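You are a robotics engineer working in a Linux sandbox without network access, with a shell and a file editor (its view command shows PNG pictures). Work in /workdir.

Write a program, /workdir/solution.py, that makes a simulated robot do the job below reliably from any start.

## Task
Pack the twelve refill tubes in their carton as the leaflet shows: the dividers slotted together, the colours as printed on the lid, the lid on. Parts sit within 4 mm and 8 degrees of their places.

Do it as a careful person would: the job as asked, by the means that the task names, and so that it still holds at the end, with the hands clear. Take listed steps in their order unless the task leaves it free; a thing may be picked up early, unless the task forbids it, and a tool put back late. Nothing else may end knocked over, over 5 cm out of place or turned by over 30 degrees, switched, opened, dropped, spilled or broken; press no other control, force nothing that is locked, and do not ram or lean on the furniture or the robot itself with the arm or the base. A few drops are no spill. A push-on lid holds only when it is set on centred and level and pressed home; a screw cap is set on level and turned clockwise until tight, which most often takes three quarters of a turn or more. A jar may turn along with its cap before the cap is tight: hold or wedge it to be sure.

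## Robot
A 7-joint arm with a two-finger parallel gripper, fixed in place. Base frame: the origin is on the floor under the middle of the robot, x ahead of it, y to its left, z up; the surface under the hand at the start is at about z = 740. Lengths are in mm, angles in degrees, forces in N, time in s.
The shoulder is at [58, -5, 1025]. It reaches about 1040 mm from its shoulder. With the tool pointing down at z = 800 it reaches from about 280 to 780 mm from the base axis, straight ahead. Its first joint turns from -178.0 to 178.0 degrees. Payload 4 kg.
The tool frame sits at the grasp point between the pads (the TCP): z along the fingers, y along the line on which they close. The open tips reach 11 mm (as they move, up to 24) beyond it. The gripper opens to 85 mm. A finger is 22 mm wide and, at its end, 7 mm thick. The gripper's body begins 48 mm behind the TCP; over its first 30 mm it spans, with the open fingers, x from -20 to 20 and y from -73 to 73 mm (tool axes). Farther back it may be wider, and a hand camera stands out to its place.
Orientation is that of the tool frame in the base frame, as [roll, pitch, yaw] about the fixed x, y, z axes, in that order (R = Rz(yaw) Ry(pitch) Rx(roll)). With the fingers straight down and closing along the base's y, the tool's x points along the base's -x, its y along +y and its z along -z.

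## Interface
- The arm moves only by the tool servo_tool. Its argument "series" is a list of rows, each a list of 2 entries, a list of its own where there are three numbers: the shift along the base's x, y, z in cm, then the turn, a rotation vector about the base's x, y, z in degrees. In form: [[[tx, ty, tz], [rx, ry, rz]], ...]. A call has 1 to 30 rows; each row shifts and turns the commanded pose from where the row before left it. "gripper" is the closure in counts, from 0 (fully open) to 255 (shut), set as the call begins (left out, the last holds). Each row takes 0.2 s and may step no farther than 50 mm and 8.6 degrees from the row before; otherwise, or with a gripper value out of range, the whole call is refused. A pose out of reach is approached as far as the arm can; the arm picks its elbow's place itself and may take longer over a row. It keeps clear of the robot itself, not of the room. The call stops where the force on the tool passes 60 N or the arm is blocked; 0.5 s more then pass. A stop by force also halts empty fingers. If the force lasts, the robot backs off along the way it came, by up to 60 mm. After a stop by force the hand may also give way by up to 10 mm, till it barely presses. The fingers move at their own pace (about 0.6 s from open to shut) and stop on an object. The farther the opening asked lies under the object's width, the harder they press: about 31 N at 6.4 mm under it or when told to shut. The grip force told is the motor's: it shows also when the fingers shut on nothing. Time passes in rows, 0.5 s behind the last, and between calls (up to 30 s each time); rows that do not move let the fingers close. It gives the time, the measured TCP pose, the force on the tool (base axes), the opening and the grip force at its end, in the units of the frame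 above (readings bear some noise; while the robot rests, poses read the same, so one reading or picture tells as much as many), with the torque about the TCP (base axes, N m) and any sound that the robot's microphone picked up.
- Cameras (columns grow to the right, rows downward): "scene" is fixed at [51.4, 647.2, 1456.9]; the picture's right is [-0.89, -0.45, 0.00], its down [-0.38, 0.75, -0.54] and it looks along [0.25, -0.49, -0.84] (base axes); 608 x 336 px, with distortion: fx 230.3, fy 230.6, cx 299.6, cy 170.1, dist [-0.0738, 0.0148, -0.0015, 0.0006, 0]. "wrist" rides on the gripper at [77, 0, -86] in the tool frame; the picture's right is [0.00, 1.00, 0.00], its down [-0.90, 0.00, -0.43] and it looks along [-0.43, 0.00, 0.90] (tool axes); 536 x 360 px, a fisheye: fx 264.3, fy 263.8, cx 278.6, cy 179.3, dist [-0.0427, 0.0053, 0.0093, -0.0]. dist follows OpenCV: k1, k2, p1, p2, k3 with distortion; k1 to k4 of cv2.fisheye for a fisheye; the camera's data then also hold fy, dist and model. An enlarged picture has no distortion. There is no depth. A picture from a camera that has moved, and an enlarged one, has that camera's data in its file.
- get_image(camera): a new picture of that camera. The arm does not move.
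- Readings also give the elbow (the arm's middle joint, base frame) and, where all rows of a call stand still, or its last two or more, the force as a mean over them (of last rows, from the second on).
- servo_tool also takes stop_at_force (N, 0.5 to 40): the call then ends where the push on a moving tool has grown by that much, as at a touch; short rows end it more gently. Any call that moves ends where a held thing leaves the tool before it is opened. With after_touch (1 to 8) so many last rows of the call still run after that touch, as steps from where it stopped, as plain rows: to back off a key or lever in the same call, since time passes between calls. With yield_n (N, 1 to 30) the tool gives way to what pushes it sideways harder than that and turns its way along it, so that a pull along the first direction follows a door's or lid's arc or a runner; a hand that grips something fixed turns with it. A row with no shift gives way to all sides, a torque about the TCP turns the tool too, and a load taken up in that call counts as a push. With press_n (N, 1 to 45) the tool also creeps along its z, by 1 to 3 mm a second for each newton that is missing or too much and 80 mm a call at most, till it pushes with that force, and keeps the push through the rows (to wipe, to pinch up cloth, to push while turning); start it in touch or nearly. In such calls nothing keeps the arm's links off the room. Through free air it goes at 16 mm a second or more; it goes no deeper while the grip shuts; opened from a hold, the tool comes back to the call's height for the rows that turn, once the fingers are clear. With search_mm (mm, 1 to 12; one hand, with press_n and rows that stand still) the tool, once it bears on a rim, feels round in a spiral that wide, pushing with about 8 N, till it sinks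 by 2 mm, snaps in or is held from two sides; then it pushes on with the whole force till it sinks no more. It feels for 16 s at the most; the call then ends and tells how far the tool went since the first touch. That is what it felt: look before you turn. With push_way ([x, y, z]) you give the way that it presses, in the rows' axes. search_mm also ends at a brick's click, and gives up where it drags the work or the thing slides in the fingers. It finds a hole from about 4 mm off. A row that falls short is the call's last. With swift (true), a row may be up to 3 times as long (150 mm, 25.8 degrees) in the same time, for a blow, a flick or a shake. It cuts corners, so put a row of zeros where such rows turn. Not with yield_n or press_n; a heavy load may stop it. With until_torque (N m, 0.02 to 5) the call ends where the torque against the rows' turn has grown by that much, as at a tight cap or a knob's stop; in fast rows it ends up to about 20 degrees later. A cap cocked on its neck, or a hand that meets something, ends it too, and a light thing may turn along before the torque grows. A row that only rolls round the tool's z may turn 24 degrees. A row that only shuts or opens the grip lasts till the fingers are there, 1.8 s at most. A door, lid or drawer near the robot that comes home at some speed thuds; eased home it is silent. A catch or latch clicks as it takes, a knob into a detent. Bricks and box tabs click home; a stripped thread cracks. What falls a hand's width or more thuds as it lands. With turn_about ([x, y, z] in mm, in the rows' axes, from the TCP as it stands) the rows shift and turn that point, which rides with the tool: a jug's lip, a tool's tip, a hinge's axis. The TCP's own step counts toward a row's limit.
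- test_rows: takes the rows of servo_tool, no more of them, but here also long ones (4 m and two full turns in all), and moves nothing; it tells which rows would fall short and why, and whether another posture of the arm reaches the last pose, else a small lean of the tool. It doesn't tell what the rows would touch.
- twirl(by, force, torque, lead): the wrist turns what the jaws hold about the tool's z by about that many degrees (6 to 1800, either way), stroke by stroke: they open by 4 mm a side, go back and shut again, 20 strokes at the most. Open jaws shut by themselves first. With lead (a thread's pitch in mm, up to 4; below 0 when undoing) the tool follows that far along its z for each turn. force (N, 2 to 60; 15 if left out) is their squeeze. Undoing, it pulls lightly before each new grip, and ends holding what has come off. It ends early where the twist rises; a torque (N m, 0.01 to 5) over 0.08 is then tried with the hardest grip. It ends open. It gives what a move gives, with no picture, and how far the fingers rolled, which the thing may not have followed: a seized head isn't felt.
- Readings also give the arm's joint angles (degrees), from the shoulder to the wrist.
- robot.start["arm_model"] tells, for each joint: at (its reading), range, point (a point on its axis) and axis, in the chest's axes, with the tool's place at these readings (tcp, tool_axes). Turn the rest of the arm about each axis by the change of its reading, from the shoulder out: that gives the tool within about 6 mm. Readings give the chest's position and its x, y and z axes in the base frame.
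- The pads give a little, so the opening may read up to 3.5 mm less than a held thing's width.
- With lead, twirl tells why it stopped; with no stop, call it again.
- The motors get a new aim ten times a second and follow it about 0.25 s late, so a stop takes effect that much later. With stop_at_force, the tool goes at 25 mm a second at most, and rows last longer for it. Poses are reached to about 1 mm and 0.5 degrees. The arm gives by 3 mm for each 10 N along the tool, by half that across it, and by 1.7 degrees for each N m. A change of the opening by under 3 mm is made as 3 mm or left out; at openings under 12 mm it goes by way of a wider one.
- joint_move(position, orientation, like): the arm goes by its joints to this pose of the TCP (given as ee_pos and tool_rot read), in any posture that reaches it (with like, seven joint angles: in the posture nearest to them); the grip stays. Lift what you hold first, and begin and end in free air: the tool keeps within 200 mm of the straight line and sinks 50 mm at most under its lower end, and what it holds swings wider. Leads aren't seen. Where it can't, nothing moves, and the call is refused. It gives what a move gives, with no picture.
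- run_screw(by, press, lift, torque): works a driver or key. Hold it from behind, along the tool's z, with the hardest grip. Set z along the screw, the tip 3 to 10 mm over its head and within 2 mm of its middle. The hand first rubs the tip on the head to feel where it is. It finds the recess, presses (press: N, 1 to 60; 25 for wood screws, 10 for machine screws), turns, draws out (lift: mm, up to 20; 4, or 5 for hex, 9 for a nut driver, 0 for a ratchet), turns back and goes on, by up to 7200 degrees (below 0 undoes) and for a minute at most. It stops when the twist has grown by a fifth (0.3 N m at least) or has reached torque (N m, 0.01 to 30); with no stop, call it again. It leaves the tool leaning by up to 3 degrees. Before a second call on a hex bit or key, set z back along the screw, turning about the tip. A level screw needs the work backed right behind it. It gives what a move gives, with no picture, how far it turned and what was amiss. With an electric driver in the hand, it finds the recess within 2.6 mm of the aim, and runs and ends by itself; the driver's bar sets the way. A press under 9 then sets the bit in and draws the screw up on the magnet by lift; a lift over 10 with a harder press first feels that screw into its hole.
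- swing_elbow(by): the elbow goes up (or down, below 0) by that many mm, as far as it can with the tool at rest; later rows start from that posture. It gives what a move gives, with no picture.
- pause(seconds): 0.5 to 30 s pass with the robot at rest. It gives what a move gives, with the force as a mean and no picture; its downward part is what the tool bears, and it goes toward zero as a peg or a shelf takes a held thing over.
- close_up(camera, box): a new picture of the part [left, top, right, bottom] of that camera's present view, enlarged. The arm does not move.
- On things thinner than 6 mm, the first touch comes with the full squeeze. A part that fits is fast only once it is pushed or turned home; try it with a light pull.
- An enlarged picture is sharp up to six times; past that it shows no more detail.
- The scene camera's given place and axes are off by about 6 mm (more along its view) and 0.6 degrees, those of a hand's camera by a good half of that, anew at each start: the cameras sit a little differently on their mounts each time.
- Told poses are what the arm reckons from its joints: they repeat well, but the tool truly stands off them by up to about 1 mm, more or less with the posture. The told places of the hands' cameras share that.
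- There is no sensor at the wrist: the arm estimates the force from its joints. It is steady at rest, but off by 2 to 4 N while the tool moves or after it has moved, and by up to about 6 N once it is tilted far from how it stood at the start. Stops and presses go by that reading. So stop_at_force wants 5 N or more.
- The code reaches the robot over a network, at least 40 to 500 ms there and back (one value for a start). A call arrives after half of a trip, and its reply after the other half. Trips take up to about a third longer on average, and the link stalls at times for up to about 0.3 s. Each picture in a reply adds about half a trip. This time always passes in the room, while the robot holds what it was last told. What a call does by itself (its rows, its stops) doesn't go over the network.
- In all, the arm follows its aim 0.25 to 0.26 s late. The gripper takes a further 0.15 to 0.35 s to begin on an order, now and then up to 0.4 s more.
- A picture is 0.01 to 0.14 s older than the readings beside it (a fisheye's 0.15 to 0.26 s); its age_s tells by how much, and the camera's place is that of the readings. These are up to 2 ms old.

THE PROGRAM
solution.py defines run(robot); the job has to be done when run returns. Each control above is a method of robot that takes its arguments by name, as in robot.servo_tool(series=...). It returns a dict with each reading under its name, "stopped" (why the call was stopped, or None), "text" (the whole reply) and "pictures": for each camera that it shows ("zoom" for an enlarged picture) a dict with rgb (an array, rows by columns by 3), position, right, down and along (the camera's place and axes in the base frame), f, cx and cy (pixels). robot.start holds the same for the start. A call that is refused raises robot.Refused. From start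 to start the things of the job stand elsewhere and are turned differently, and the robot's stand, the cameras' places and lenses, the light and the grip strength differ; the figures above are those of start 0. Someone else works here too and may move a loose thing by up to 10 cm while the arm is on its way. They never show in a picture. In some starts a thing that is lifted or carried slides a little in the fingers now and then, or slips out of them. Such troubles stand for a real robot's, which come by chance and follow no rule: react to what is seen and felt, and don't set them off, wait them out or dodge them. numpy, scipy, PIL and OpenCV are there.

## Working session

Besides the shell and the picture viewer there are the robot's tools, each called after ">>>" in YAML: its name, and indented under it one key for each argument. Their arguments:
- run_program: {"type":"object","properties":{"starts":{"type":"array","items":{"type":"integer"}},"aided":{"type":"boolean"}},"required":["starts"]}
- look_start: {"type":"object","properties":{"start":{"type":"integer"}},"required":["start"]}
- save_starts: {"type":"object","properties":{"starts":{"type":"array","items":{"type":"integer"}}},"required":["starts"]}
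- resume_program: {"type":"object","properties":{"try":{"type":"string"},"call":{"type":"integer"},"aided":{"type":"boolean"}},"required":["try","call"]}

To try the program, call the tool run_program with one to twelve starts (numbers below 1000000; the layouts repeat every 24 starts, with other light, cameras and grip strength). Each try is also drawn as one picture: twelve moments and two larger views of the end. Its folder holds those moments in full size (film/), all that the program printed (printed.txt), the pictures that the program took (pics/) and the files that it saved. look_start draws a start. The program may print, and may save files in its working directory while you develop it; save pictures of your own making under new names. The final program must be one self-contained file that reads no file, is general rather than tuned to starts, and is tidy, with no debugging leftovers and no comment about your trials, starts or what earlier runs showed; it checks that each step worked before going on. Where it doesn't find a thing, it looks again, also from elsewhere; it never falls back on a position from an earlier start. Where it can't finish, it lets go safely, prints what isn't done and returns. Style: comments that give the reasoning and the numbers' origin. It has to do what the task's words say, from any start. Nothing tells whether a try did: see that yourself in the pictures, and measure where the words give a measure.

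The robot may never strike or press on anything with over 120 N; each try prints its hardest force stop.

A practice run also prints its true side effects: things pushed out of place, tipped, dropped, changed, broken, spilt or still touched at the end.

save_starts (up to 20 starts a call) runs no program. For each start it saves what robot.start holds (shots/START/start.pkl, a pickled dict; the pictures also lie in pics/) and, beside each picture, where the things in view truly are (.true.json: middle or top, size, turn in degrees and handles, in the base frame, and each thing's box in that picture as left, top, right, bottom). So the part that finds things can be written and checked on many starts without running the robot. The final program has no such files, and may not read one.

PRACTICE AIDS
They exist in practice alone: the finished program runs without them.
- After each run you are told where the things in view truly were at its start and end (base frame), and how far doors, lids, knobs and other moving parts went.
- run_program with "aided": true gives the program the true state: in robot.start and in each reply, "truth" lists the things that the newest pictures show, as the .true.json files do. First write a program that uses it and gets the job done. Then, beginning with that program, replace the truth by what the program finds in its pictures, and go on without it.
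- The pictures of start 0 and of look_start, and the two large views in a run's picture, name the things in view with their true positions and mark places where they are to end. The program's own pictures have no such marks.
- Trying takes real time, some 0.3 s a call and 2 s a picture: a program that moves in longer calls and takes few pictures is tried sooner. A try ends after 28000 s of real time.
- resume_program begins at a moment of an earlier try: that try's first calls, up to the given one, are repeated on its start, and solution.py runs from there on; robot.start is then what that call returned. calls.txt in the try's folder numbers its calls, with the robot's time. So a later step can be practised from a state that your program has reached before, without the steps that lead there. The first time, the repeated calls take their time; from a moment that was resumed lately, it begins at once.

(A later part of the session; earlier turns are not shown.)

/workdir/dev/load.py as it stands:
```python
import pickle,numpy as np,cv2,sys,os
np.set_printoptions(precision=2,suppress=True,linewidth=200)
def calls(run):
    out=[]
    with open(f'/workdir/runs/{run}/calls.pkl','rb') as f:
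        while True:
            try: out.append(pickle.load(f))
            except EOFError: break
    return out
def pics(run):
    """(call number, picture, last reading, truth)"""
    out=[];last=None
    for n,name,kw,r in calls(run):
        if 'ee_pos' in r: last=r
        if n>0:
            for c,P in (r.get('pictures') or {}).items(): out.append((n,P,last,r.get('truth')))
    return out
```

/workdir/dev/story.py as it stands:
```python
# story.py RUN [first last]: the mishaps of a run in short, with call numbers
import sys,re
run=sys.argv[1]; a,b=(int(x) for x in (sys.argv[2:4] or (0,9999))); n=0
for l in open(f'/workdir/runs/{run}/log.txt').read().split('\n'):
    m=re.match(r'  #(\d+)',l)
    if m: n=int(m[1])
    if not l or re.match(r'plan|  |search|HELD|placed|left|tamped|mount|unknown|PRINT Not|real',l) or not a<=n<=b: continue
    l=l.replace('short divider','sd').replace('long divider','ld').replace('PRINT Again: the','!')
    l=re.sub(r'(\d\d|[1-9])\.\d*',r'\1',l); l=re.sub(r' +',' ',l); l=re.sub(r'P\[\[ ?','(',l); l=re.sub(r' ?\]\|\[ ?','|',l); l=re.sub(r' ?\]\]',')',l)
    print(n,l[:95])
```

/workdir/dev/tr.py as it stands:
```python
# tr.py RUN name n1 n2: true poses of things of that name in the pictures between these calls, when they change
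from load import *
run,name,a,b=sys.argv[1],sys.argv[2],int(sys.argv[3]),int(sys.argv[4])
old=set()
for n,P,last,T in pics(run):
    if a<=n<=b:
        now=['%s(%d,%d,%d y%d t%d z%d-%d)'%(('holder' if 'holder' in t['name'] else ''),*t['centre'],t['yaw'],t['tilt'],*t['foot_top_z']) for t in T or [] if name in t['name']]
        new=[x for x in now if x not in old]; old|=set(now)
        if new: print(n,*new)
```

>>> run_program:
  starts: [0,1,2,3,4,5,6,7,8,9,10,11]
  aided: true

```text
start 0: the program ran to its end; ended at 278 s after 135 calls; force stops 0; side effects: none; picture: runs/040_start0/film.png
truly, at the start (base frame, mm): tube carton middle [468.0, 501.0, 775.0], turned -47.0 degrees; short divider middle [149.0, 510.0, 770.0], turned 64.0 degrees; short divider middle [177.0, 496.0, 770.0], turned 64.0 degrees; short divider middle [206.0, 482.0, 770.0], turned 64.0 degrees; short divider middle [235.0, 468.0, 770.0], turned 64.0 degrees; short divider middle [264.0, 454.0, 770.0], turned 64.0 degrees; long divider middle [201.0, 640.0, 770.0], turned -45.0 degrees; red refill tube middle [595.0, 362.0, 770.0], turned 30.0 degrees; blue refill tube middle [668.0, 13.0, 770.0], turned -82.0 degrees; yellow refill tube middle [827.0, 397.0, 770.0], turned -45.0 degrees; yellow refill tube middle [441.0, 320.0, 770.0], turned -85.0 degrees; red refill tube middle [409.0, 391.0, 770.0], turned 156.0 degrees; blue refill tube middle [716.0, 138.0, 770.0], turned 23.0 degrees; blue refill tube middle [560.0, 216.0, 770.0], turned -140.0 degrees; red refill tube middle [499.0, 112.0, 770.0], turned 149.0 degrees; yellow refill tube middle [333.0, 312.0, 770.0], turned 88.0 degrees
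truly, at the end (base frame, mm): tube carton middle [482.0, 508.0, 775.0], turned -49.0 degrees; short divider middle [150.0, 510.0, 770.0], turned 64.0 degrees; short divider middle [179.0, 496.0, 770.0], turned 64.0 degrees; short divider middle [482.0, 508.0, 763.0], turned 41.0 degrees; short divider middle [511.0, 475.0, 763.0], turned 41.0 degrees; short divider middle [539.0, 441.0, 763.0], turned 41.0 degrees; long divider middle [201.0, 640.0, 770.0], turned -45.0 degrees; red refill tube middle [595.0, 362.0, 770.0], turned 30.0 degrees; blue refill tube middle [668.0, 13.0, 770.0], turned -82.0 degrees; yellow refill tube middle [827.0, 397.0, 770.0], turned -45.0 degrees; yellow refill tube middle [441.0, 320.0, 770.0], turned -85.0 degrees; red refill tube middle [409.0, 391.0, 770.0], turned 156.0 degrees; blue refill tube middle [716.0, 138.0, 770.0], turned 23.0 degrees; blue refill tube middle [560.0, 216.0, 770.0], turned -140.0 degrees; red refill tube middle [499.0, 112.0, 770.0], turned 149.0 degrees; yellow refill tube middle [333.0, 312.0, 770.0], turned 88.0 degrees
4 lines; ['Stopped: RECOVERED [1, 1, 1, 0, 0, 0]']

start 1: the program ran to its end; ended at 146 s after 73 calls; force stops 0; side effects: none; picture: runs/040_start1/film.png
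truly, at the start (base frame, mm): tube carton middle [350.0, 546.0, 775.0], turned -42.0 degrees; short divider middle [-45.0, 734.0, 770.0], turned 39.0 degrees; short divider middle [-24.0, 709.0, 770.0], turned 39.0 degrees; short divider middle [-4.0, 684.0, 770.0], turned 39.0 degrees; short divider middle [16.0, 660.0, 770.0], turned 39.0 degrees; short divider middle [37.0, 635.0, 770.0], turned 39.0 degrees; long divider middle [94.0, 766.0, 770.0], turned -43.0 degrees; red refill tube middle [357.0, 687.0, 770.0], turned -10.0 degrees; blue refill tube middle [642.0, 443.0, 770.0], turned 38.0 degrees; yellow refill tube middle [332.0, 420.0, 770.0], turned -151.0 degrees; yellow refill tube middle [534.0, 501.0, 770.0], turned 7.0 degrees; red refill tube middle [698.0, 312.0, 770.0], turned -7.0 degrees; blue refill tube middle [180.0, 541.0, 770.0], turned -157.0 degrees; blue refill tube middle [234.0, 414.0, 770.0], turned 69.0 degrees; red refill tube middle [301.0, 342.0, 770.0], turned 154.0 degrees; yellow refill tube middle [621.0, 212.0, 770.0], turned -41.0 degrees
truly, at the end (base frame, mm): tube carton middle [350.0, 546.0, 775.0], turned -42.0 degrees; short divider middle [-42.0, 731.0, 770.0], turned 39.0 degrees; short divider middle [-22.0, 706.0, 770.0], turned 39.0 degrees; short divider middle [-1.0, 681.0, 770.0], turned 39.0 degrees; short divider middle [383.0, 517.0, 763.0], turned 48.0 degrees; short divider middle [415.0, 487.0, 763.0], turned 48.0 degrees; long divider middle [94.0, 766.0, 770.0], turned -43.0 degrees; red refill tube middle [357.0, 687.0, 770.0], turned -10.0 degrees; blue refill tube middle [642.0, 443.0, 770.0], turned 38.0 degrees; yellow refill tube middle [332.0, 420.0, 770.0], turned -151.0 degrees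; yellow refill tube middle [534.0, 501.0, 770.0], turned 7.0 degrees; red refill tube middle [698.0, 312.0, 770.0], turned -7.0 degrees; blue refill tube middle [180.0, 541.0, 770.0], turned -157.0 degrees; blue refill tube middle [234.0, 414.0, 770.0], turned 69.0 degrees; red refill tube middle [301.0, 342.0, 770.0], turned 154.0 degrees; yellow refill tube middle [621.0, 212.0, 770.0], turned -41.0 degrees
3 lines; ['Stopped: RECOVERED [1, 1, 0, 0, 0, 0]']

start 2: the program ran to its end; ended at 259 s after 121 calls; force stops 0; side effects: none; picture: runs/040_start2/film.png
truly, at the start (base frame, mm): tube carton middle [337.0, 457.0, 775.0], turned -153.0 degrees; short divider middle [38.0, 594.0, 770.0], turned 62.0 degrees; short divider middle [66.0, 579.0, 770.0], turned 62.0 degrees; short divider middle [94.0, 564.0, 770.0], turned 62.0 degrees; short divider middle [123.0, 549.0, 770.0], turned 62.0 degrees; short divider middle [151.0, 534.0, 770.0], turned 62.0 degrees; long divider middle [167.0, 666.0, 770.0], turned -61.0 degrees; red refill tube middle [540.0, 82.0, 770.0], turned -49.0 degrees; blue refill tube middle [642.0, 224.0, 770.0], turned 83.0 degrees; yellow refill tube middle [601.0, 10.0, 770.0], turned 14.0 degrees; yellow refill tube middle [616.0, 300.0, 770.0], turned -100.0 degrees; red refill tube middle [559.0, 151.0, 770.0], turned 19.0 degrees; blue refill tube middle [652.0, 374.0, 770.0], turned -129.0 degrees; blue refill tube middle [434.0, 294.0, 770.0], turned -87.0 degrees; red refill tube middle [373.0, 254.0, 770.0], turned -25.0 degrees; yellow refill tube middle [714.0, 303.0, 770.0], turned -60.0 degrees
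truly, at the end (base frame, mm): tube carton middle [337.0, 458.0, 775.0], turned -152.0 degrees; short divider middle [415.0, 500.0, 763.0], turned 118.0 degrees; short divider middle [376.0, 479.0, 763.0], turned 118.0 degrees; short divider middle [337.0, 458.0, 763.0], turned 118.0 degrees; short divider middle [298.0, 438.0, 763.0], turned 118.0 degrees; short divider middle [259.0, 417.0, 763.0], turned 118.0 degrees; long divider middle [167.0, 666.0, 770.0], turned -61.0 degrees; red refill tube middle [540.0, 82.0, 770.0], turned -49.0 degrees; blue refill tube middle [642.0, 224.0, 770.0], turned 83.0 degrees; yellow refill tube middle [601.0, 10.0, 770.0], turned 14.0 degrees; yellow refill tube middle [616.0, 300.0, 770.0], turned -100.0 degrees; red refill tube middle [559.0, 151.0, 770.0], turned 19.0 degrees; blue refill tube middle [652.0, 374.0, 770.0], turned -129.0 degrees; blue refill tube middle [434.0, 294.0, 770.0], turned -87.0 degrees; red refill tube middle [373.0, 254.0, 770.0], turned -25.0 degrees; yellow refill tube middle [714.0, 303.0, 770.0], turned -60.0 degrees
3 lines; ['Stopped: RECOVERED [1, 1, 1, 1, 1, 0]']

start 3: the program ran to its end; ended at 468 s after 180 calls; force stops 0; side effects: none; picture: runs/040_start3/film.png
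truly, at the start (base frame, mm): tube carton middle [251.0, 402.0, 775.0], turned 63.0 degrees; short divider middle [-56.0, 603.0, 770.0], turned 55.0 degrees; short divider middle [-30.0, 585.0, 770.0], turned 55.0 degrees; short divider middle [-3.0, 566.0, 770.0], turned 55.0 degrees; short divider middle [23.0, 548.0, 770.0], turned 55.0 degrees; short divider middle [49.0, 529.0, 770.0], turned 55.0 degrees; long divider middle [91.0, 643.0, 770.0], turned -44.0 degrees; red refill tube middle [448.0, 69.0, 770.0], turned -106.0 degrees; blue refill tube middle [523.0, 47.0, 770.0], turned 132.0 degrees; yellow refill tube middle [787.0, 273.0, 770.0], turned 77.0 degrees; yellow refill tube middle [478.0, 263.0, 770.0], turned 136.0 degrees; red refill tube middle [541.0, 235.0, 770.0], turned 176.0 degrees; blue refill tube middle [600.0, 188.0, 770.0], turned 103.0 degrees; blue refill tube middle [519.0, 415.0, 770.0], turned -3.0 degrees; red refill tube middle [527.0, -24.0, 770.0], turned 157.0 degrees; yellow refill tube middle [524.0, 306.0, 770.0], turned -54.0 degrees
truly, at the end (base frame, mm): tube carton middle [251.0, 402.0, 775.0], turned 63.0 degrees; short divider middle [-58.0, 604.0, 770.0], turned 56.0 degrees; short divider middle [-32.0, 586.0, 770.0], turned 56.0 degrees; short divider middle [-5.0, 568.0, 770.0], turned 56.0 degrees; short divider middle [230.0, 363.0, 763.0], turned -27.0 degrees; short divider middle [211.0, 323.0, 763.0], turned 152.0 degrees; long divider middle [91.0, 643.0, 770.0], turned -44.0 degrees; red refill tube middle [448.0, 69.0, 770.0], turned -106.0 degrees; blue refill tube middle [523.0, 47.0, 770.0], turned 132.0 degrees; yellow refill tube middle [787.0, 273.0, 770.0], turned 77.0 degrees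; yellow refill tube middle [478.0, 263.0, 770.0], turned 136.0 degrees; red refill tube middle [541.0, 235.0, 770.0], turned 176.0 degrees; blue refill tube middle [600.0, 188.0, 770.0], turned 103.0 degrees; blue refill tube middle [519.0, 415.0, 770.0], turned -3.0 degrees; red refill tube middle [527.0, -24.0, 770.0], turned 157.0 degrees; yellow refill tube middle [524.0, 306.0, 770.0], turned -54.0 degrees
6 lines; ['Stopped: RECOVERED [1, 1, 0, 0, 0, 0]']

start 4: the program ran to its end; ended at 145 s after 73 calls; force stops 0; side effects: none; picture: runs/040_start4/film.png
truly, at the start (base frame, mm): tube carton middle [314.0, 519.0, 775.0], turned 39.0 degrees; short divider middle [35.0, 663.0, 770.0], turned 47.0 degrees; short divider middle [58.0, 641.0, 770.0], turned 47.0 degrees; short divider middle [82.0, 620.0, 770.0], turned 47.0 degrees; short divider middle [105.0, 598.0, 770.0], turned 47.0 degrees; short divider middle [129.0, 576.0, 770.0], turned 47.0 degrees; long divider middle [133.0, 710.0, 770.0], turned -48.0 degrees; red refill tube middle [488.0, 217.0, 770.0], turned 41.0 degrees; blue refill tube middle [808.0, 396.0, 770.0], turned -51.0 degrees; yellow refill tube middle [552.0, 186.0, 770.0], turned -19.0 degrees; yellow refill tube middle [650.0, 157.0, 770.0], turned 139.0 degrees; red refill tube middle [479.0, 489.0, 770.0], turned 55.0 degrees; blue refill tube middle [452.0, 389.0, 770.0], turned -17.0 degrees; blue refill tube middle [593.0, 245.0, 770.0], turned 35.0 degrees; red refill tube middle [572.0, 389.0, 770.0], turned -78.0 degrees; yellow refill tube middle [546.0, 275.0, 770.0], turned 143.0 degrees
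truly, at the end (base frame, mm): tube carton middle [314.0, 519.0, 775.0], turned 38.0 degrees; short divider middle [36.0, 662.0, 770.0], turned 47.0 degrees; short divider middle [59.0, 641.0, 770.0], turned 47.0 degrees; short divider middle [83.0, 619.0, 770.0], turned 47.0 degrees; short divider middle [280.0, 492.0, 763.0], turned 128.0 degrees; short divider middle [245.0, 464.0, 763.0], turned 128.0 degrees; long divider middle [133.0, 710.0, 770.0], turned -48.0 degrees; red refill tube middle [488.0, 217.0, 770.0], turned 41.0 degrees; blue refill tube middle [808.0, 396.0, 770.0], turned -51.0 degrees; yellow refill tube middle [552.0, 186.0, 770.0], turned -19.0 degrees; red refill tube middle [479.0, 489.0, 770.0], turned 55.0 degrees; red refill tube middle [572.0, 389.0, 770.0], turned -78.0 degrees; blue refill tube middle [695.0, 260.0, 770.0], turned 55.0 degrees; red refill tube middle [588.0, 472.0, 770.0], turned -17.0 degrees; tube carton lid middle [291.0, 844.0, 766.0], turned 133.0 degrees; short divider holder middle [83.0, 619.0, 752.0], turned 47.0 degrees
3 lines; ['Stopped: RECOVERED [1, 1, 0, 0, 0, 0]']

start 5: the program ran to its end; ended at 286 s after 138 calls; force stops 0; side effects: none; picture: runs/040_start5/film.png
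truly, at the start (base frame, mm): tube carton middle [578.0, 160.0, 775.0], turned -83.0 degrees; short divider middle [397.0, 539.0, 770.0], turned -10.0 degrees; short divider middle [391.0, 507.0, 770.0], turned -10.0 degrees; short divider middle [385.0, 476.0, 770.0], turned -10.0 degrees; short divider middle [379.0, 445.0, 770.0], turned -10.0 degrees; short divider middle [373.0, 413.0, 770.0], turned -10.0 degrees; long divider middle [496.0, 469.0, 770.0], turned -81.0 degrees; red refill tube middle [327.0, -106.0, 770.0], turned -176.0 degrees; blue refill tube middle [513.0, -247.0, 770.0], turned 4.0 degrees; yellow refill tube middle [654.0, -257.0, 770.0], turned 115.0 degrees; yellow refill tube middle [330.0, -271.0, 770.0], turned -76.0 degrees; red refill tube middle [378.0, -48.0, 770.0], turned -41.0 degrees; blue refill tube middle [483.0, -86.0, 770.0], turned -100.0 degrees; blue refill tube middle [566.0, -150.0, 770.0], turned 49.0 degrees; red refill tube middle [371.0, -192.0, 770.0], turned 103.0 degrees; yellow refill tube middle [383.0, 157.0, 770.0], turned 157.0 degrees
truly, at the end (base frame, mm): tube carton middle [580.0, 161.0, 775.0], turned -83.0 degrees; short divider middle [570.0, 249.0, 763.0], turned 7.0 degrees; short divider middle [575.0, 205.0, 763.0], turned 7.0 degrees; short divider middle [580.0, 161.0, 763.0], turned 7.0 degrees; short divider middle [586.0, 117.0, 763.0], turned 7.0 degrees; short divider middle [591.0, 74.0, 763.0], turned 7.0 degrees; long divider middle [580.0, 161.0, 763.0], turned -83.0 degrees; red refill tube middle [327.0, -106.0, 770.0], turned -176.0 degrees; blue refill tube middle [513.0, -247.0, 770.0], turned 4.0 degrees; yellow refill tube middle [654.0, -257.0, 770.0], turned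 115.0 degrees; yellow refill tube middle [330.0, -271.0, 770.0], turned -76.0 degrees; red refill tube middle [378.0, -48.0, 770.0], turned -41.0 degrees; blue refill tube middle [483.0, -86.0, 770.0], turned -100.0 degrees; blue refill tube middle [566.0, -150.0, 770.0], turned 49.0 degrees; red refill tube middle [371.0, -192.0, 770.0], turned 103.0 degrees; yellow refill tube middle [383.0, 157.0, 770.0], turned 157.0 degrees
3 lines; ['Stopped: RECOVERED [1, 1, 1, 1, 1, 1]']

start 6: the program ran to its end; ended at 117 s after 56 calls; force stops 0; side effects: none; picture: runs/040_start6/film.png
truly, at the start (base frame, mm): tube carton middle [232.0, 496.0, 775.0], turned -43.0 degrees; short divider middle [-74.0, 620.0, 770.0], turned 41.0 degrees; short divider middle [-53.0, 596.0, 770.0], turned 41.0 degrees; short divider middle [-32.0, 572.0, 770.0], turned 41.0 degrees; short divider middle [-11.0, 548.0, 770.0], turned 41.0 degrees; short divider middle [10.0, 524.0, 770.0], turned 41.0 degrees; long divider middle [-6.0, 697.0, 770.0], turned -43.0 degrees; red refill tube middle [553.0, 255.0, 770.0], turned 144.0 degrees; blue refill tube middle [425.0, 306.0, 770.0], turned -40.0 degrees; yellow refill tube middle [585.0, 195.0, 770.0], turned 41.0 degrees; yellow refill tube middle [428.0, 103.0, 770.0], turned 70.0 degrees; red refill tube middle [374.0, 182.0, 770.0], turned -60.0 degrees; blue refill tube middle [103.0, 452.0, 770.0], turned 135.0 degrees; blue refill tube middle [283.0, 307.0, 770.0], turned -171.0 degrees; red refill tube middle [504.0, 215.0, 770.0], turned -25.0 degrees; yellow refill tube middle [310.0, 598.0, 770.0], turned -152.0 degrees
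truly, at the end (base frame, mm): tube carton middle [232.0, 496.0, 775.0], turned -43.0 degrees; short divider middle [-74.0, 620.0, 770.0], turned 41.0 degrees; short divider middle [-53.0, 596.0, 770.0], turned 41.0 degrees; short divider middle [-32.0, 572.0, 770.0], turned 41.0 degrees; short divider middle [-11.0, 548.0, 770.0], turned 41.0 degrees; short divider middle [296.0, 436.0, 763.0], turned 47.0 degrees; long divider middle [-6.0, 697.0, 770.0], turned -43.0 degrees; red refill tube middle [553.0, 255.0, 770.0], turned 144.0 degrees; blue refill tube middle [425.0, 306.0, 770.0], turned -40.0 degrees; yellow refill tube middle [585.0, 195.0, 770.0], turned 41.0 degrees; yellow refill tube middle [428.0, 103.0, 770.0], turned 70.0 degrees; red refill tube middle [374.0, 182.0, 770.0], turned -60.0 degrees; blue refill tube middle [103.0, 452.0, 770.0], turned 135.0 degrees; blue refill tube middle [283.0, 307.0, 770.0], turned -171.0 degrees; red refill tube middle [504.0, 215.0, 770.0], turned -25.0 degrees; yellow refill tube middle [310.0, 598.0, 770.0], turned -152.0 degrees
3 lines; ['Stopped: RECOVERED [1, 0, 0, 0, 0, 0]']

start 7: the program ran to its end; ended at 714 s after 309 calls; force stops 0; side effects: none; picture: runs/040_start7/film.png
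truly, at the start (base frame, mm): tube carton middle [335.0, 497.0, 775.0], turned -56.0 degrees; short divider middle [32.0, 581.0, 770.0], turned 30.0 degrees; short divider middle [48.0, 553.0, 770.0], turned 30.0 degrees; short divider middle [64.0, 526.0, 770.0], turned 30.0 degrees; short divider middle [81.0, 498.0, 770.0], turned 30.0 degrees; short divider middle [97.0, 471.0, 770.0], turned 30.0 degrees; long divider middle [66.0, 684.0, 770.0], turned -47.0 degrees; red refill tube middle [256.0, 326.0, 770.0], turned -139.0 degrees; blue refill tube middle [617.0, 234.0, 770.0], turned -178.0 degrees; yellow refill tube middle [529.0, 277.0, 770.0], turned -167.0 degrees; yellow refill tube middle [538.0, 385.0, 770.0], turned 29.0 degrees; red refill tube middle [319.0, 211.0, 770.0], turned 108.0 degrees; blue refill tube middle [607.0, 404.0, 770.0], turned -104.0 degrees; blue refill tube middle [332.0, 327.0, 770.0], turned -69.0 degrees; red refill tube middle [445.0, 118.0, 770.0], turned 34.0 degrees; yellow refill tube middle [490.0, 556.0, 770.0], turned -48.0 degrees
truly, at the end (base frame, mm): tube carton middle [341.0, 501.0, 775.0], turned -58.0 degrees; short divider middle [295.0, 576.0, 763.0], turned 32.0 degrees; short divider middle [318.0, 539.0, 763.0], turned 32.0 degrees; short divider middle [341.0, 501.0, 763.0], turned 32.0 degrees; short divider middle [364.0, 464.0, 763.0], turned 32.0 degrees; short divider middle [387.0, 426.0, 763.0], turned 32.0 degrees; long divider middle [342.0, 501.0, 763.0], turned 122.0 degrees; red refill tube middle [256.0, 326.0, 770.0], turned -139.0 degrees; blue refill tube middle [617.0, 234.0, 770.0], turned -178.0 degrees; yellow refill tube middle [529.0, 277.0, 770.0], turned -167.0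 degrees; red refill tube middle [319.0, 211.0, 770.0], turned 108.0 degrees; blue refill tube middle [332.0, 327.0, 770.0], turned -69.0 degrees; red refill tube middle [445.0, 118.0, 770.0], turned 34.0 degrees; yellow refill tube middle [490.0, 556.0, 770.0], turned -48.0 degrees; yellow refill tube middle [656.0, 125.0, 770.0], turned -68.0 degrees; blue refill tube middle [498.0, 343.0, 770.0], turned -2.0 degrees
4 lines; ['Stopped: RECOVERED [1, 1, 1, 1, 1, 1]']

start 8: the program ran to its end; ended at 144 s after 63 calls; force stops 0; side effects: none; picture: runs/040_start8/film.png
truly, at the start (base frame, mm): tube carton middle [407.0, 491.0, 775.0], turned -45.0 degrees; short divider middle [81.0, 635.0, 770.0], turned 19.0 degrees; short divider middle [91.0, 605.0, 770.0], turned 19.0 degrees; short divider middle [102.0, 575.0, 770.0], turned 19.0 degrees; short divider middle [113.0, 545.0, 770.0], turned 19.0 degrees; short divider middle [123.0, 515.0, 770.0], turned 19.0 degrees; long divider middle [184.0, 671.0, 770.0], turned -48.0 degrees; red refill tube middle [505.0, 546.0, 770.0], turned 155.0 degrees; blue refill tube middle [504.0, 147.0, 770.0], turned 178.0 degrees; yellow refill tube middle [308.0, 419.0, 770.0], turned -172.0 degrees; yellow refill tube middle [602.0, 74.0, 770.0], turned -77.0 degrees; red refill tube middle [260.0, 377.0, 770.0], turned 58.0 degrees; blue refill tube middle [679.0, 284.0, 770.0], turned 156.0 degrees; blue refill tube middle [438.0, 301.0, 770.0], turned -49.0 degrees; red refill tube middle [586.0, 283.0, 770.0], turned 18.0 degrees; yellow refill tube middle [532.0, 234.0, 770.0], turned 8.0 degrees
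truly, at the end (base frame, mm): tube carton middle [406.0, 492.0, 775.0], turned -45.0 degrees; short divider middle [80.0, 635.0, 770.0], turned 20.0 degrees; short divider middle [91.0, 605.0, 770.0], turned 20.0 degrees; short divider middle [102.0, 575.0, 770.0], turned 20.0 degrees; short divider middle [438.0, 461.0, 763.0], turned 45.0 degrees; short divider middle [469.0, 430.0, 763.0], turned 45.0 degrees; long divider middle [184.0, 671.0, 770.0], turned -48.0 degrees; red refill tube middle [505.0, 546.0, 770.0], turned 155.0 degrees; blue refill tube middle [504.0, 147.0, 770.0], turned 178.0 degrees; yellow refill tube middle [308.0, 419.0, 770.0], turned -172.0 degrees; yellow refill tube middle [602.0, 74.0, 770.0], turned -77.0 degrees; red refill tube middle [260.0, 377.0, 770.0], turned 58.0 degrees; blue refill tube middle [679.0, 284.0, 770.0], turned 156.0 degrees; blue refill tube middle [438.0, 301.0, 770.0], turned -49.0 degrees; red refill tube middle [586.0, 283.0, 770.0], turned 18.0 degrees; yellow refill tube middle [532.0, 234.0, 770.0], turned 8.0 degrees
3 lines; ['Stopped: RECOVERED [1, 1, 0, 0, 0, 0]']

start 9: the program ran to its end; ended at 169 s after 88 calls; force stops 0; side effects: none; picture: runs/040_start9/film.png
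truly, at the start (base frame, mm): tube carton middle [446.0, 541.0, 775.0], turned -50.0 degrees; short divider middle [81.0, 624.0, 770.0], turned 68.0 degrees; short divider middle [110.0, 613.0, 770.0], turned 68.0 degrees; short divider middle [140.0, 601.0, 770.0], turned 68.0 degrees; short divider middle [170.0, 589.0, 770.0], turned 68.0 degrees; short divider middle [200.0, 577.0, 770.0], turned 68.0 degrees; long divider middle [204.0, 704.0, 770.0], turned -39.0 degrees; red refill tube middle [659.0, 211.0, 770.0], turned -43.0 degrees; blue refill tube middle [652.0, 322.0, 770.0], turned 125.0 degrees; yellow refill tube middle [659.0, 422.0, 770.0], turned 164.0 degrees; yellow refill tube middle [713.0, 253.0, 770.0], turned -100.0 degrees; red refill tube middle [395.0, 404.0, 770.0], turned 138.0 degrees; blue refill tube middle [308.0, 363.0, 770.0], turned -62.0 degrees; blue refill tube middle [540.0, 328.0, 770.0], turned -38.0 degrees; red refill tube middle [562.0, 130.0, 770.0], turned 16.0 degrees; yellow refill tube middle [422.0, 275.0, 770.0], turned -98.0 degrees
truly, at the end (base frame, mm): tube carton middle [447.0, 541.0, 775.0], turned -51.0 degrees; short divider middle [81.0, 624.0, 770.0], turned 68.0 degrees; short divider middle [111.0, 612.0, 770.0], turned 68.0 degrees; short divider middle [447.0, 541.0, 763.0], turned 39.0 degrees; short divider middle [476.0, 506.0, 763.0], turned 39.0 degrees; short divider middle [503.0, 473.0, 763.0], turned 39.0 degrees; long divider middle [204.0, 704.0, 770.0], turned -39.0 degrees; red refill tube middle [659.0, 211.0, 770.0], turned -43.0 degrees; blue refill tube middle [652.0, 322.0, 770.0], turned 125.0 degrees; yellow refill tube middle [659.0, 422.0, 770.0], turned 164.0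 degrees; yellow refill tube middle [713.0, 253.0, 770.0], turned -100.0 degrees; red refill tube middle [395.0, 404.0, 770.0], turned 138.0 degrees; blue refill tube middle [308.0, 363.0, 770.0], turned -62.0 degrees; blue refill tube middle [540.0, 328.0, 770.0], turned -38.0 degrees; red refill tube middle [562.0, 130.0, 770.0], turned 16.0 degrees; yellow refill tube middle [422.0, 275.0, 770.0], turned -98.0 degrees
3 lines; ['Stopped: RECOVERED [1, 1, 1, 0, 0, 0]']

start 10: the program ran to its end; ended at 631 s after 270 calls; force stops 0; side effects: none; picture: runs/040_start10/film.png
truly, at the start (base frame, mm): tube carton middle [413.0, 473.0, 775.0], turned -105.0 degrees; short divider middle [33.0, 642.0, 770.0], turned 42.0 degrees; short divider middle [54.0, 618.0, 770.0], turned 42.0 degrees; short divider middle [76.0, 594.0, 770.0], turned 42.0 degrees; short divider middle [97.0, 571.0, 770.0], turned 42.0 degrees; short divider middle [119.0, 547.0, 770.0], turned 42.0 degrees; long divider middle [166.0, 666.0, 770.0], turned -43.0 degrees; red refill tube middle [299.0, 320.0, 770.0], turned 80.0 degrees; blue refill tube middle [709.0, 213.0, 770.0], turned 106.0 degrees; yellow refill tube middle [543.0, 216.0, 770.0], turned 20.0 degrees; yellow refill tube middle [615.0, 397.0, 770.0], turned 38.0 degrees; red refill tube middle [795.0, 380.0, 770.0], turned 4.0 degrees; blue refill tube middle [557.0, 371.0, 770.0], turned 109.0 degrees; blue refill tube middle [743.0, 72.0, 770.0], turned 174.0 degrees; red refill tube middle [603.0, 170.0, 770.0], turned -21.0 degrees; yellow refill tube middle [729.0, 291.0, 770.0], turned 77.0 degrees
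truly, at the end (base frame, mm): tube carton middle [412.0, 472.0, 775.0], turned -106.0 degrees; short divider middle [424.0, 514.0, 763.0], turned -16.0 degrees; short divider middle [413.0, 471.0, 763.0], turned -16.0 degrees; short divider middle [436.0, 557.0, 763.0], turned 164.0 degrees; short divider middle [400.0, 430.0, 763.0], turned -16.0 degrees; short divider middle [388.0, 387.0, 763.0], turned -16.0 degrees; long divider middle [166.0, 666.0, 770.0], turned -43.0 degrees; red refill tube middle [299.0, 320.0, 770.0], turned 80.0 degrees; blue refill tube middle [709.0, 213.0, 770.0], turned 106.0 degrees; yellow refill tube middle [543.0, 216.0, 770.0], turned 20.0 degrees; yellow refill tube middle [615.0, 397.0, 770.0], turned 38.0 degrees; red refill tube middle [795.0, 380.0, 770.0], turned 4.0 degrees; blue refill tube middle [557.0, 371.0, 770.0], turned 109.0 degrees; blue refill tube middle [743.0, 72.0, 770.0], turned 174.0 degrees; red refill tube middle [603.0, 170.0, 770.0], turned -21.0 degrees; yellow refill tube middle [729.0, 291.0, 770.0], turned 77.0 degrees
8 lines; ['Stopped: RECOVERED [1, 1, 1, 1, 1, 0]']

start 11: the program ran to its end; ended at 142 s after 72 calls; force stops 0; side effects: none; picture: runs/040_start11/film.png
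truly, at the start (base frame, mm): tube carton middle [359.0, 405.0, 775.0], turned -46.0 degrees; short divider middle [-39.0, 571.0, 770.0], turned 43.0 degrees; short divider middle [-17.0, 548.0, 770.0], turned 43.0 degrees; short divider middle [5.0, 525.0, 770.0], turned 43.0 degrees; short divider middle [27.0, 501.0, 770.0], turned 43.0 degrees; short divider middle [49.0, 478.0, 770.0], turned 43.0 degrees; long divider middle [62.0, 602.0, 770.0], turned -40.0 degrees; red refill tube middle [524.0, 139.0, 770.0], turned -174.0 degrees; blue refill tube middle [319.0, 209.0, 770.0], turned -31.0 degrees; yellow refill tube middle [224.0, 407.0, 770.0], turned -46.0 degrees; yellow refill tube middle [515.0, 16.0, 770.0], turned -4.0 degrees; red refill tube middle [613.0, 219.0, 770.0], turned -86.0 degrees; blue refill tube middle [274.0, 255.0, 770.0], turned 50.0 degrees; blue refill tube middle [464.0, 448.0, 770.0], turned -12.0 degrees; red refill tube middle [517.0, 238.0, 770.0], turned -114.0 degrees; yellow refill tube middle [644.0, 289.0, 770.0], turned -138.0 degrees
truly, at the end (base frame, mm): tube carton middle [360.0, 405.0, 775.0], turned -46.0 degrees; short divider middle [-38.0, 571.0, 770.0], turned 43.0 degrees; short divider middle [-17.0, 547.0, 770.0], turned 43.0 degrees; short divider middle [5.0, 524.0, 770.0], turned 43.0 degrees; short divider middle [390.0, 373.0, 763.0], turned 44.0 degrees; short divider middle [421.0, 342.0, 763.0], turned 44.0 degrees; long divider middle [62.0, 602.0, 770.0], turned -40.0 degrees; red refill tube middle [524.0, 139.0, 770.0], turned -174.0 degrees; blue refill tube middle [319.0, 209.0, 770.0], turned -31.0 degrees; yellow refill tube middle [224.0, 407.0, 770.0], turned -46.0 degrees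; yellow refill tube middle [515.0, 16.0, 770.0], turned -4.0 degrees; red refill tube middle [613.0, 219.0, 770.0], turned -86.0 degrees; blue refill tube middle [274.0, 255.0, 770.0], turned 50.0 degrees; blue refill tube middle [464.0, 448.0, 770.0], turned -12.0 degrees; red refill tube middle [517.0, 238.0, 770.0], turned -114.0 degrees; yellow refill tube middle [644.0, 289.0, 770.0], turned -138.0 degrees
3 lines; ['Stopped: RECOVERED [1, 1, 0, 0, 0, 0]']
```

```bash
cd /workdir/dev; cat > st.sh <<'E'
# st.sh RUN: the story from the drop on, without the plain takes
python3 story.py $1 | awk '/DROP|slipped/{f=1} f' | grep -v 'way fault' | sed -e 's/^\([0-9]*\) TAKE sd .*|0\. 0\..*True/\1 t/' | cut -c1-${2:-90}
E
for s in 0 3 7 10; do echo "== $s"; sh st.sh 040_start$s; done; for s in 1 2 4 5 6 8 9 11; do echo -n "$s: "; sh st.sh 040_start$s | grep -c hunt; done
```

```text
== 0
46 ! sd slipped out of the fingers
54 hunt sd (392 482 784|-93 74 117) 0.50
60 hunt sd (418 452 783|96 -16 78) 0.72
60 fallen (419 451 783|99 -15 79) [59 54 33 31] [69 72 33 33] 0.98
60 TAKE sd (419 451 784|99 -15 79) False
68 SET DOWN sd (416 206 779|0. 0. 0.) 0.00
75 t
99 t
107 DROP sd
109 ! sd slipped out of the fingers
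117 t
133 PRINT Stopped: RECOVERED [1, 1, 1, 0, 0, 0]
135 PRINT 4 lines; ['Stopped: RECOVERED [1, 1, 1, 0, 0, 0]']
== 3
46 DROP sd
48 ! sd slipped out of the fingers
56 hunt sd (121 488 741|71 -70 -64) 0.89
62 hunt sd (121 489 740|71 -68 -66) 0.90
62 fallen (122 488 741|65 -63 -69) [72 44 33 33] [72 72 33 33] 0.88
62 TAKE sd (162 490 742|71 76 67) False
70 ! fingers closed to 0 mm on the sd
76 hunt sd (100 489 740|70 -69 -67) 0.85
82 hunt sd (100 489 740|70 -69 -66) 0.89
82 fallen (101 489 741|65 -64 -69) [72 44 33 33] [72 72 33 33] 0.89
82 TAKE sd (141 490 742|71 74 67) False
89 ! fingers closed to 0 mm on the sd
95 hunt sd (80 490 740|71 -71 -66) 0.85
101 hunt sd (80 490 740|71 -71 -66) 0.88
101 fallen (81 490 742|65 -64 -70) [72 35 32 32] [72 72 33 33] 0.89
101 TAKE sd (120 490 742|72 74 66) False
108 ! fingers closed to 0 mm on the sd
114 hunt sd (109 488 742|74 60 64) 0.88
120 hunt sd (108 488 742|74 61 63) 0.88
120 fallen (108 489 742|67 57 64) [66 48 33 25] [72 72 33 33] 0.90
120 TAKE sd (109 489 741|73 62 62) False
126 SET DOWN sd (50 513 769|25 -48 -116) 6
142 hunt sd (72 495 740|122 65 25) 0.86
148 hunt sd (50 511 768|26 -47 -117) 0.87
148 fallen (51 512 769|23 -45 -117) [68 71 23 33] [72 72 33 33] 0.99
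148 TAKE sd (51 512 771|23 -45 -117) False
155 SET DOWN sd (83 419 780|-0. -0. -90) 0.00
162 TAKE sd (83 419 780|-0. -0. -90) True
178 PRINT Stopped: RECOVERED [1, 1, 0, 0, 0, 0]
180 PRINT 6 lines; ['Stopped: RECOVERED [1, 1, 0, 0, 0, 0]']
== 7
112 DROP ld
114 ! ld slipped out of the fingers
122 hunt ld (316 515 841|8 -6 124) 0.28
128 hunt ld (315 514 842|6 -7 123) 0.30
132 hunt ld (315 512 857|-1 -3 -57) 0.25
134 hunt ld (340 557 835|10 -42 -50) 0.24
136 hunt ld (316 531 805|-1 1 122) 0.33
142 hunt ld (316 515 840|7 -5 124) 0.31
142 fallen (317 514 838|7 -4 123) [111 90 13 11] [116 143 22 11] 0.90
142 TAKE ld (317 514 838|3 6 -56) False
149 SET DOWN ld (490 205 781|0. 0. 150) 0.00
164 hunt ld (515 242 743|30 110 110) 0.76
170 hunt ld (494 208 745|84 -22 -24) 0.73
170 fallen (513 243 739|31 117 103) [120 139 27 26] [168 165 29 26] 0.92
170 TAKE ld (512 242 743|30 110 110) False
178 SET DOWN ld (87 538 771|40 -23 -56) 7
192 hunt ld (90 538 769|41 -24 -56) 0.70
198 hunt ld (90 539 770|39 -23 -57) 0.71
198 fallen (89 540 769|40 -23 -57) [164 161 21 22] [170 185 22 22] 0.99
198 TAKE ld (89 540 771|40 -23 -57) False
206 SET DOWN ld (490 205 781|0. 0. 150) 0.00
221 hunt ld (494 208 743|85 -23 -24) 0.78
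227 hunt ld (514 242 743|30 109 111) 0.73
227 fallen (513 242 739|31 117 104) [135 138 28 27] [169 168 30 27] 0.91
227 TAKE ld (513 242 743|31 117 104) False
236 ! fingers closed to 0 mm on the ld
242 hunt ld (486 183 743|87 -17 -19) 0.72
248 hunt ld (502 220 742|25 119 109) 0.79
248 fallen (485 184 743|82 -17 -19) [140 126 33 32] [169 189 33 32] 0.89
248 TAKE ld (501 220 743|24 114 114) False
255 SET DOWN ld (42 512 771|27 46 112) 7
269 hunt ld (45 512 772|23 40 114) 0.66
275 hunt ld (43 515 773|23 39 114) 0.64
275 fallen (44 513 772|23 39 114) [169 158 22 22] [173 181 22 22] 0.97
275 TAKE ld (44 513 774|23 39 114) False
283 SET DOWN ld (650 -15 781|0. 0. 0.) 0.00
290 TAKE ld (649 -14 781|0. 0. -0.3) True
307 PRINT Stopped: RECOVERED [1, 1, 1, 1, 1, 1]
309 PRINT 4 lines; ['Stopped: RECOVERED [1, 1, 1, 1, 1, 1]']
== 10
61 DROP sd
63 ! sd slipped out of the fingers
73 hunt sd (332 469 741|65 67 72) 0.66
79 hunt sd (332 469 741|68 70 71) 0.76
79 fallen (333 470 736|73 76 66) [46 66 23 27] [53 72 23 33] 0.89
79 t
95 t
111 SLIDE sd [-60 35 0. ] [-60 35 0. ] (313 469 770|178 -24 0.) (array([0., 0., 0.]), -15)
118 ! sd could not be taken where it lay
126 hunt sd (243 498 738|70 -68 -68) 0.69
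132 hunt sd (242 498 739|68 -69 -67) 0.85
132 fallen (243 499 741|63 -63 -71) [66 44 21 24] [72 68 33 30] 0.86
132 TAKE sd (243 499 746|63 -63 -71) False
140 ! fingers closed to 0 mm on the sd
146 hunt sd (219 503 741|64 -70 -72) 0.85
152 hunt sd (219 503 740|64 -71 -72) 0.72
152 fallen (220 502 740|62 -66 -75) [66 48 30 22] [72 72 33 33] 0.90
152 TAKE sd (220 502 745|62 -66 -75) False
159 ! fingers closed to 0 mm on the sd
165 hunt sd (239 501 739|70 67 67) 0.86
171 hunt sd (200 503 739|67 -71 -71) 0.65
171 fallen (201 504 740|62 -67 -73) [48 48 30 33] [72 72 33 33] 0.83
171 TAKE sd (201 504 746|62 -67 -73) False
180 ! fingers closed to 0 mm on the sd
187 hunt sd (183 509 739|64 -76 -75) 0.86
193 hunt sd (222 502 739|72 63 62) 0.87
193 fallen (223 502 735|77 67 59) [48 66 25 26] [72 72 33 33] 0.86
193 TAKE sd (183 508 745|60 -70 -78) False
200 ! fingers closed to 0 mm on the sd
206 hunt sd (164 513 739|64 -78 -75) 0.87
212 hunt sd (163 513 740|62 -76 -76) 0.87
212 fallen (163 513 737|68 -82 -72) [40 72 25 27] [72 72 33 33] 0.88
212 TAKE sd (163 513 740|64 -76 -76) False
218 SET DOWN sd (136 544 768|19 -54 -130) 5
232 hunt sd (135 543 767|19 -53 -128) 0.82
238 hunt sd (134 544 766|20 -54 -129) 0.83
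238 fallen (135 543 766|19 -52 -129) [63 72 26 23] [72 72 33 33] 0.97
238 TAKE sd (135 543 769|19 -52 -129) False
245 SET DOWN sd (237 461 778|-0. -0. -120) 0.00
252 TAKE sd (238 463 778|-0. -0. -119) True
268 PRINT Stopped: RECOVERED [1, 1, 1, 1, 1, 0]
270 PRINT 8 lines; ['Stopped: RECOVERED [1, 1, 1, 1, 1, 0]']
1: 0
2: 0
4: 0
5: 0
6: 0
8: 2
9: 0
11: 0
```

```bash
cd /workdir/dev; awk '/^  #14[3-9] |^  #15[0-7] |^  #20[4-9] |^  #21[0-3] |^  #28[1-9] /||/^left/&&f{print} /DROP/{f=1}' ../runs/040_start7/log.txt | cut -c1-125 | head -42; python3 tr.py 040_start7 'long div' 140 290 | cut -c1-200
```

```text
  #143 servo 1 grip=203 t292 263.6 523.0 926.9 | 180 0 144 F 1 -1 0 w 16.8 g0 q 53 43 -29 70 20 71 61 
  #144 servo 6  t294 254.9 607.1 958.7 | 179 -7 124 F 0 0 0 w 16.8 g0 q 59 48 -26 52 14 77 45 
  #145 get_image wrist
  #146 servo 2  t295 255.1 607.0 958.3 | 179 -7 124 F 0 0 0 w 16.8 g0 q 59 48 -26 52 14 77 45 
  #147 servo 28 stop=8 t301 253.7 610.7 854.4 | 179 -7 124 F 0 -2 0 w 16.8 g0 q 58 54 -25 61 16 63 43 
  #148 servo 1 grip=255 t303 253.7 610.7 854.6 | 179 -7 124 F 0 -2 0 w 2.8 g22 q 58 54 -25 61 16 63 43 
  #149 servo 7  t305 255.1 608.5 915.1 | 179 -7 124 F 0 -1 0 w 2.8 g22 q 58 50 -26 56 15 71 44 
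  #150 servo 24  t310 591.4 146.8 885.7 | 179 0 -30 F 1 -1 0 w 2.8 g22 q 22 40 12 77 -9 62 -38 
  #151 get_image wrist
  #152 servo 2  t312 591.3 147.0 885.3 | 179 0 -30 F 1 -1 0 w 2.8 g22 q 22 41 12 77 -9 62 -38 
  #153 servo 27 stop=8 t318 591.1 147.4 783.3 | -179 0 -30 F -1 -1 5 w 2.8 g22 q 21 48 10 83 -10 48 -37 
left 1.5
  #154 servo 1 grip=218 t319 590.9 147.4 780.9 | -179 0 -30 F 1 0 0 w 12.0 g0 q 21 49 10 83 -10 48 -37 
  #155 servo 8  t321 591.4 147.2 854.5 | -179 0 -30 F 0 0 0 w 12.0 g0 q 22 42 11 80 -9 57 -38 
  #156 get_image wrist
  #157 servo 17  t325 359.1 412.0 1054.6 | -180 -28 54 F 0 0 0 w 12.0 g0 q 45 9 -10 101 3 40 -3 
left 1.1
  #204 servo 10 stop=8 t455 31.0 641.1 772.2 | 135 0 119 F 0 -1 0 w 17.6 g0 q 114 61 3 77 56 51 -34 
  #205 servo 1 grip=255 t456 30.9 641.1 772.3 | 135 0 119 F 0 -1 0 w 2.8 g22 q 114 61 3 77 56 51 -34 
  #206 servo 10  t459 19.2 633.8 875.1 | 135 0 119 F 0 0 0 w 2.8 g22 q 113 51 0 77 53 59 -25 
  #207 servo 28  t465 590.9 146.5 884.9 | 179 0 -30 F 1 -1 0 w 2.8 g22 q 21 40 10 77 -7 62 -39 
  #208 get_image wrist
  #209 servo 2  t466 592.1 146.6 885.0 | -179 0 -30 F 0 0 0 w 2.8 g23 q 20 40 10 77 -8 62 -39 
  #210 servo 27 stop=8 t472 592.1 146.2 783.4 | -179 0 -30 F 0 -1 3 w 2.8 g22 q 20 48 9 83 -9 48 -38 
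left 2.1
  #211 servo 1 grip=218 t474 591.8 146.6 780.9 | 179 0 -30 F 1 -1 0 w 12.0 g0 q 20 49 9 83 -9 48 -38 
  #212 servo 8  t476 591.7 147.1 855.2 | 179 0 -30 F 0 -1 0 w 12.0 g0 q 21 43 10 79 -8 58 -39 
  #213 get_image wrist
left 1.3
  #281 servo 9 stop=8 t656 102.5 413.4 775.3 | -141 0 119 F 0 -2 0 w 17.6 g0 q 52 59 -27 83 -2 68 47 
  #282 servo 1 grip=255 t657 102.6 413.5 775.4 | -141 0 119 F 0 -2 0 w 2.8 g22 q 52 59 -27 83 -2 68 47 
  #283 servo 10  t660 113.8 420.1 877.8 | -141 0 119 F -1 -1 -1 w 2.8 g22 q 50 51 -29 79 -4 81 44 
  #284 servo 24  t665 534.5 -14.9 885.7 | -180 0 0 F 1 0 0 w 2.8 g22 q 6 31 12 95 -7 53 8 
  #285 get_image wrist
  #286 servo 2  t667 534.3 -14.9 885.8 | 179 0 0 F 0 0 0 w 2.8 g23 q 6 32 12 94 -7 54 9 
  #287 servo 27 stop=8 t673 534.6 -14.5 784.8 | -179 0 0 F 0 0 6 w 2.8 g22 q 4 41 9 100 -10 38 10 
left 2.4
  #288 servo 1 grip=218 t674 534.4 -14.4 784.8 | -179 0 0 F 1 0 0 w 12.0 g0 q 4 41 9 100 -10 38 10 
  #289 servo 8  t676 534.3 -14.7 851.7 | -179 0 0 F 1 -1 0 w 12.0 g0 q 5 34 10 97 -8 48 9 
left long divider 0.00 -0.20
140 (315,517,817 y-56 t7 z782-853)
151 (490,206,863 y150 t0 z842-884)
156 (501,226,741 y150 t90 z740-743)
180 (97,545,857 y-60 t45 z841-872)
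186 (101,546,755 y-60 t47 z740-770)
208 (489,205,862 y150 t0 z842-882)
238 (491,203,741 y156 t90 z740-743)
257 (31,506,857 y120 t45 z841-874)
263 (31,505,756 y120 t40 z740-772)
285 (649,-14,860 y0 t0 z840-881)
290 (648,-13,760 y0 t0 z740-780)
```

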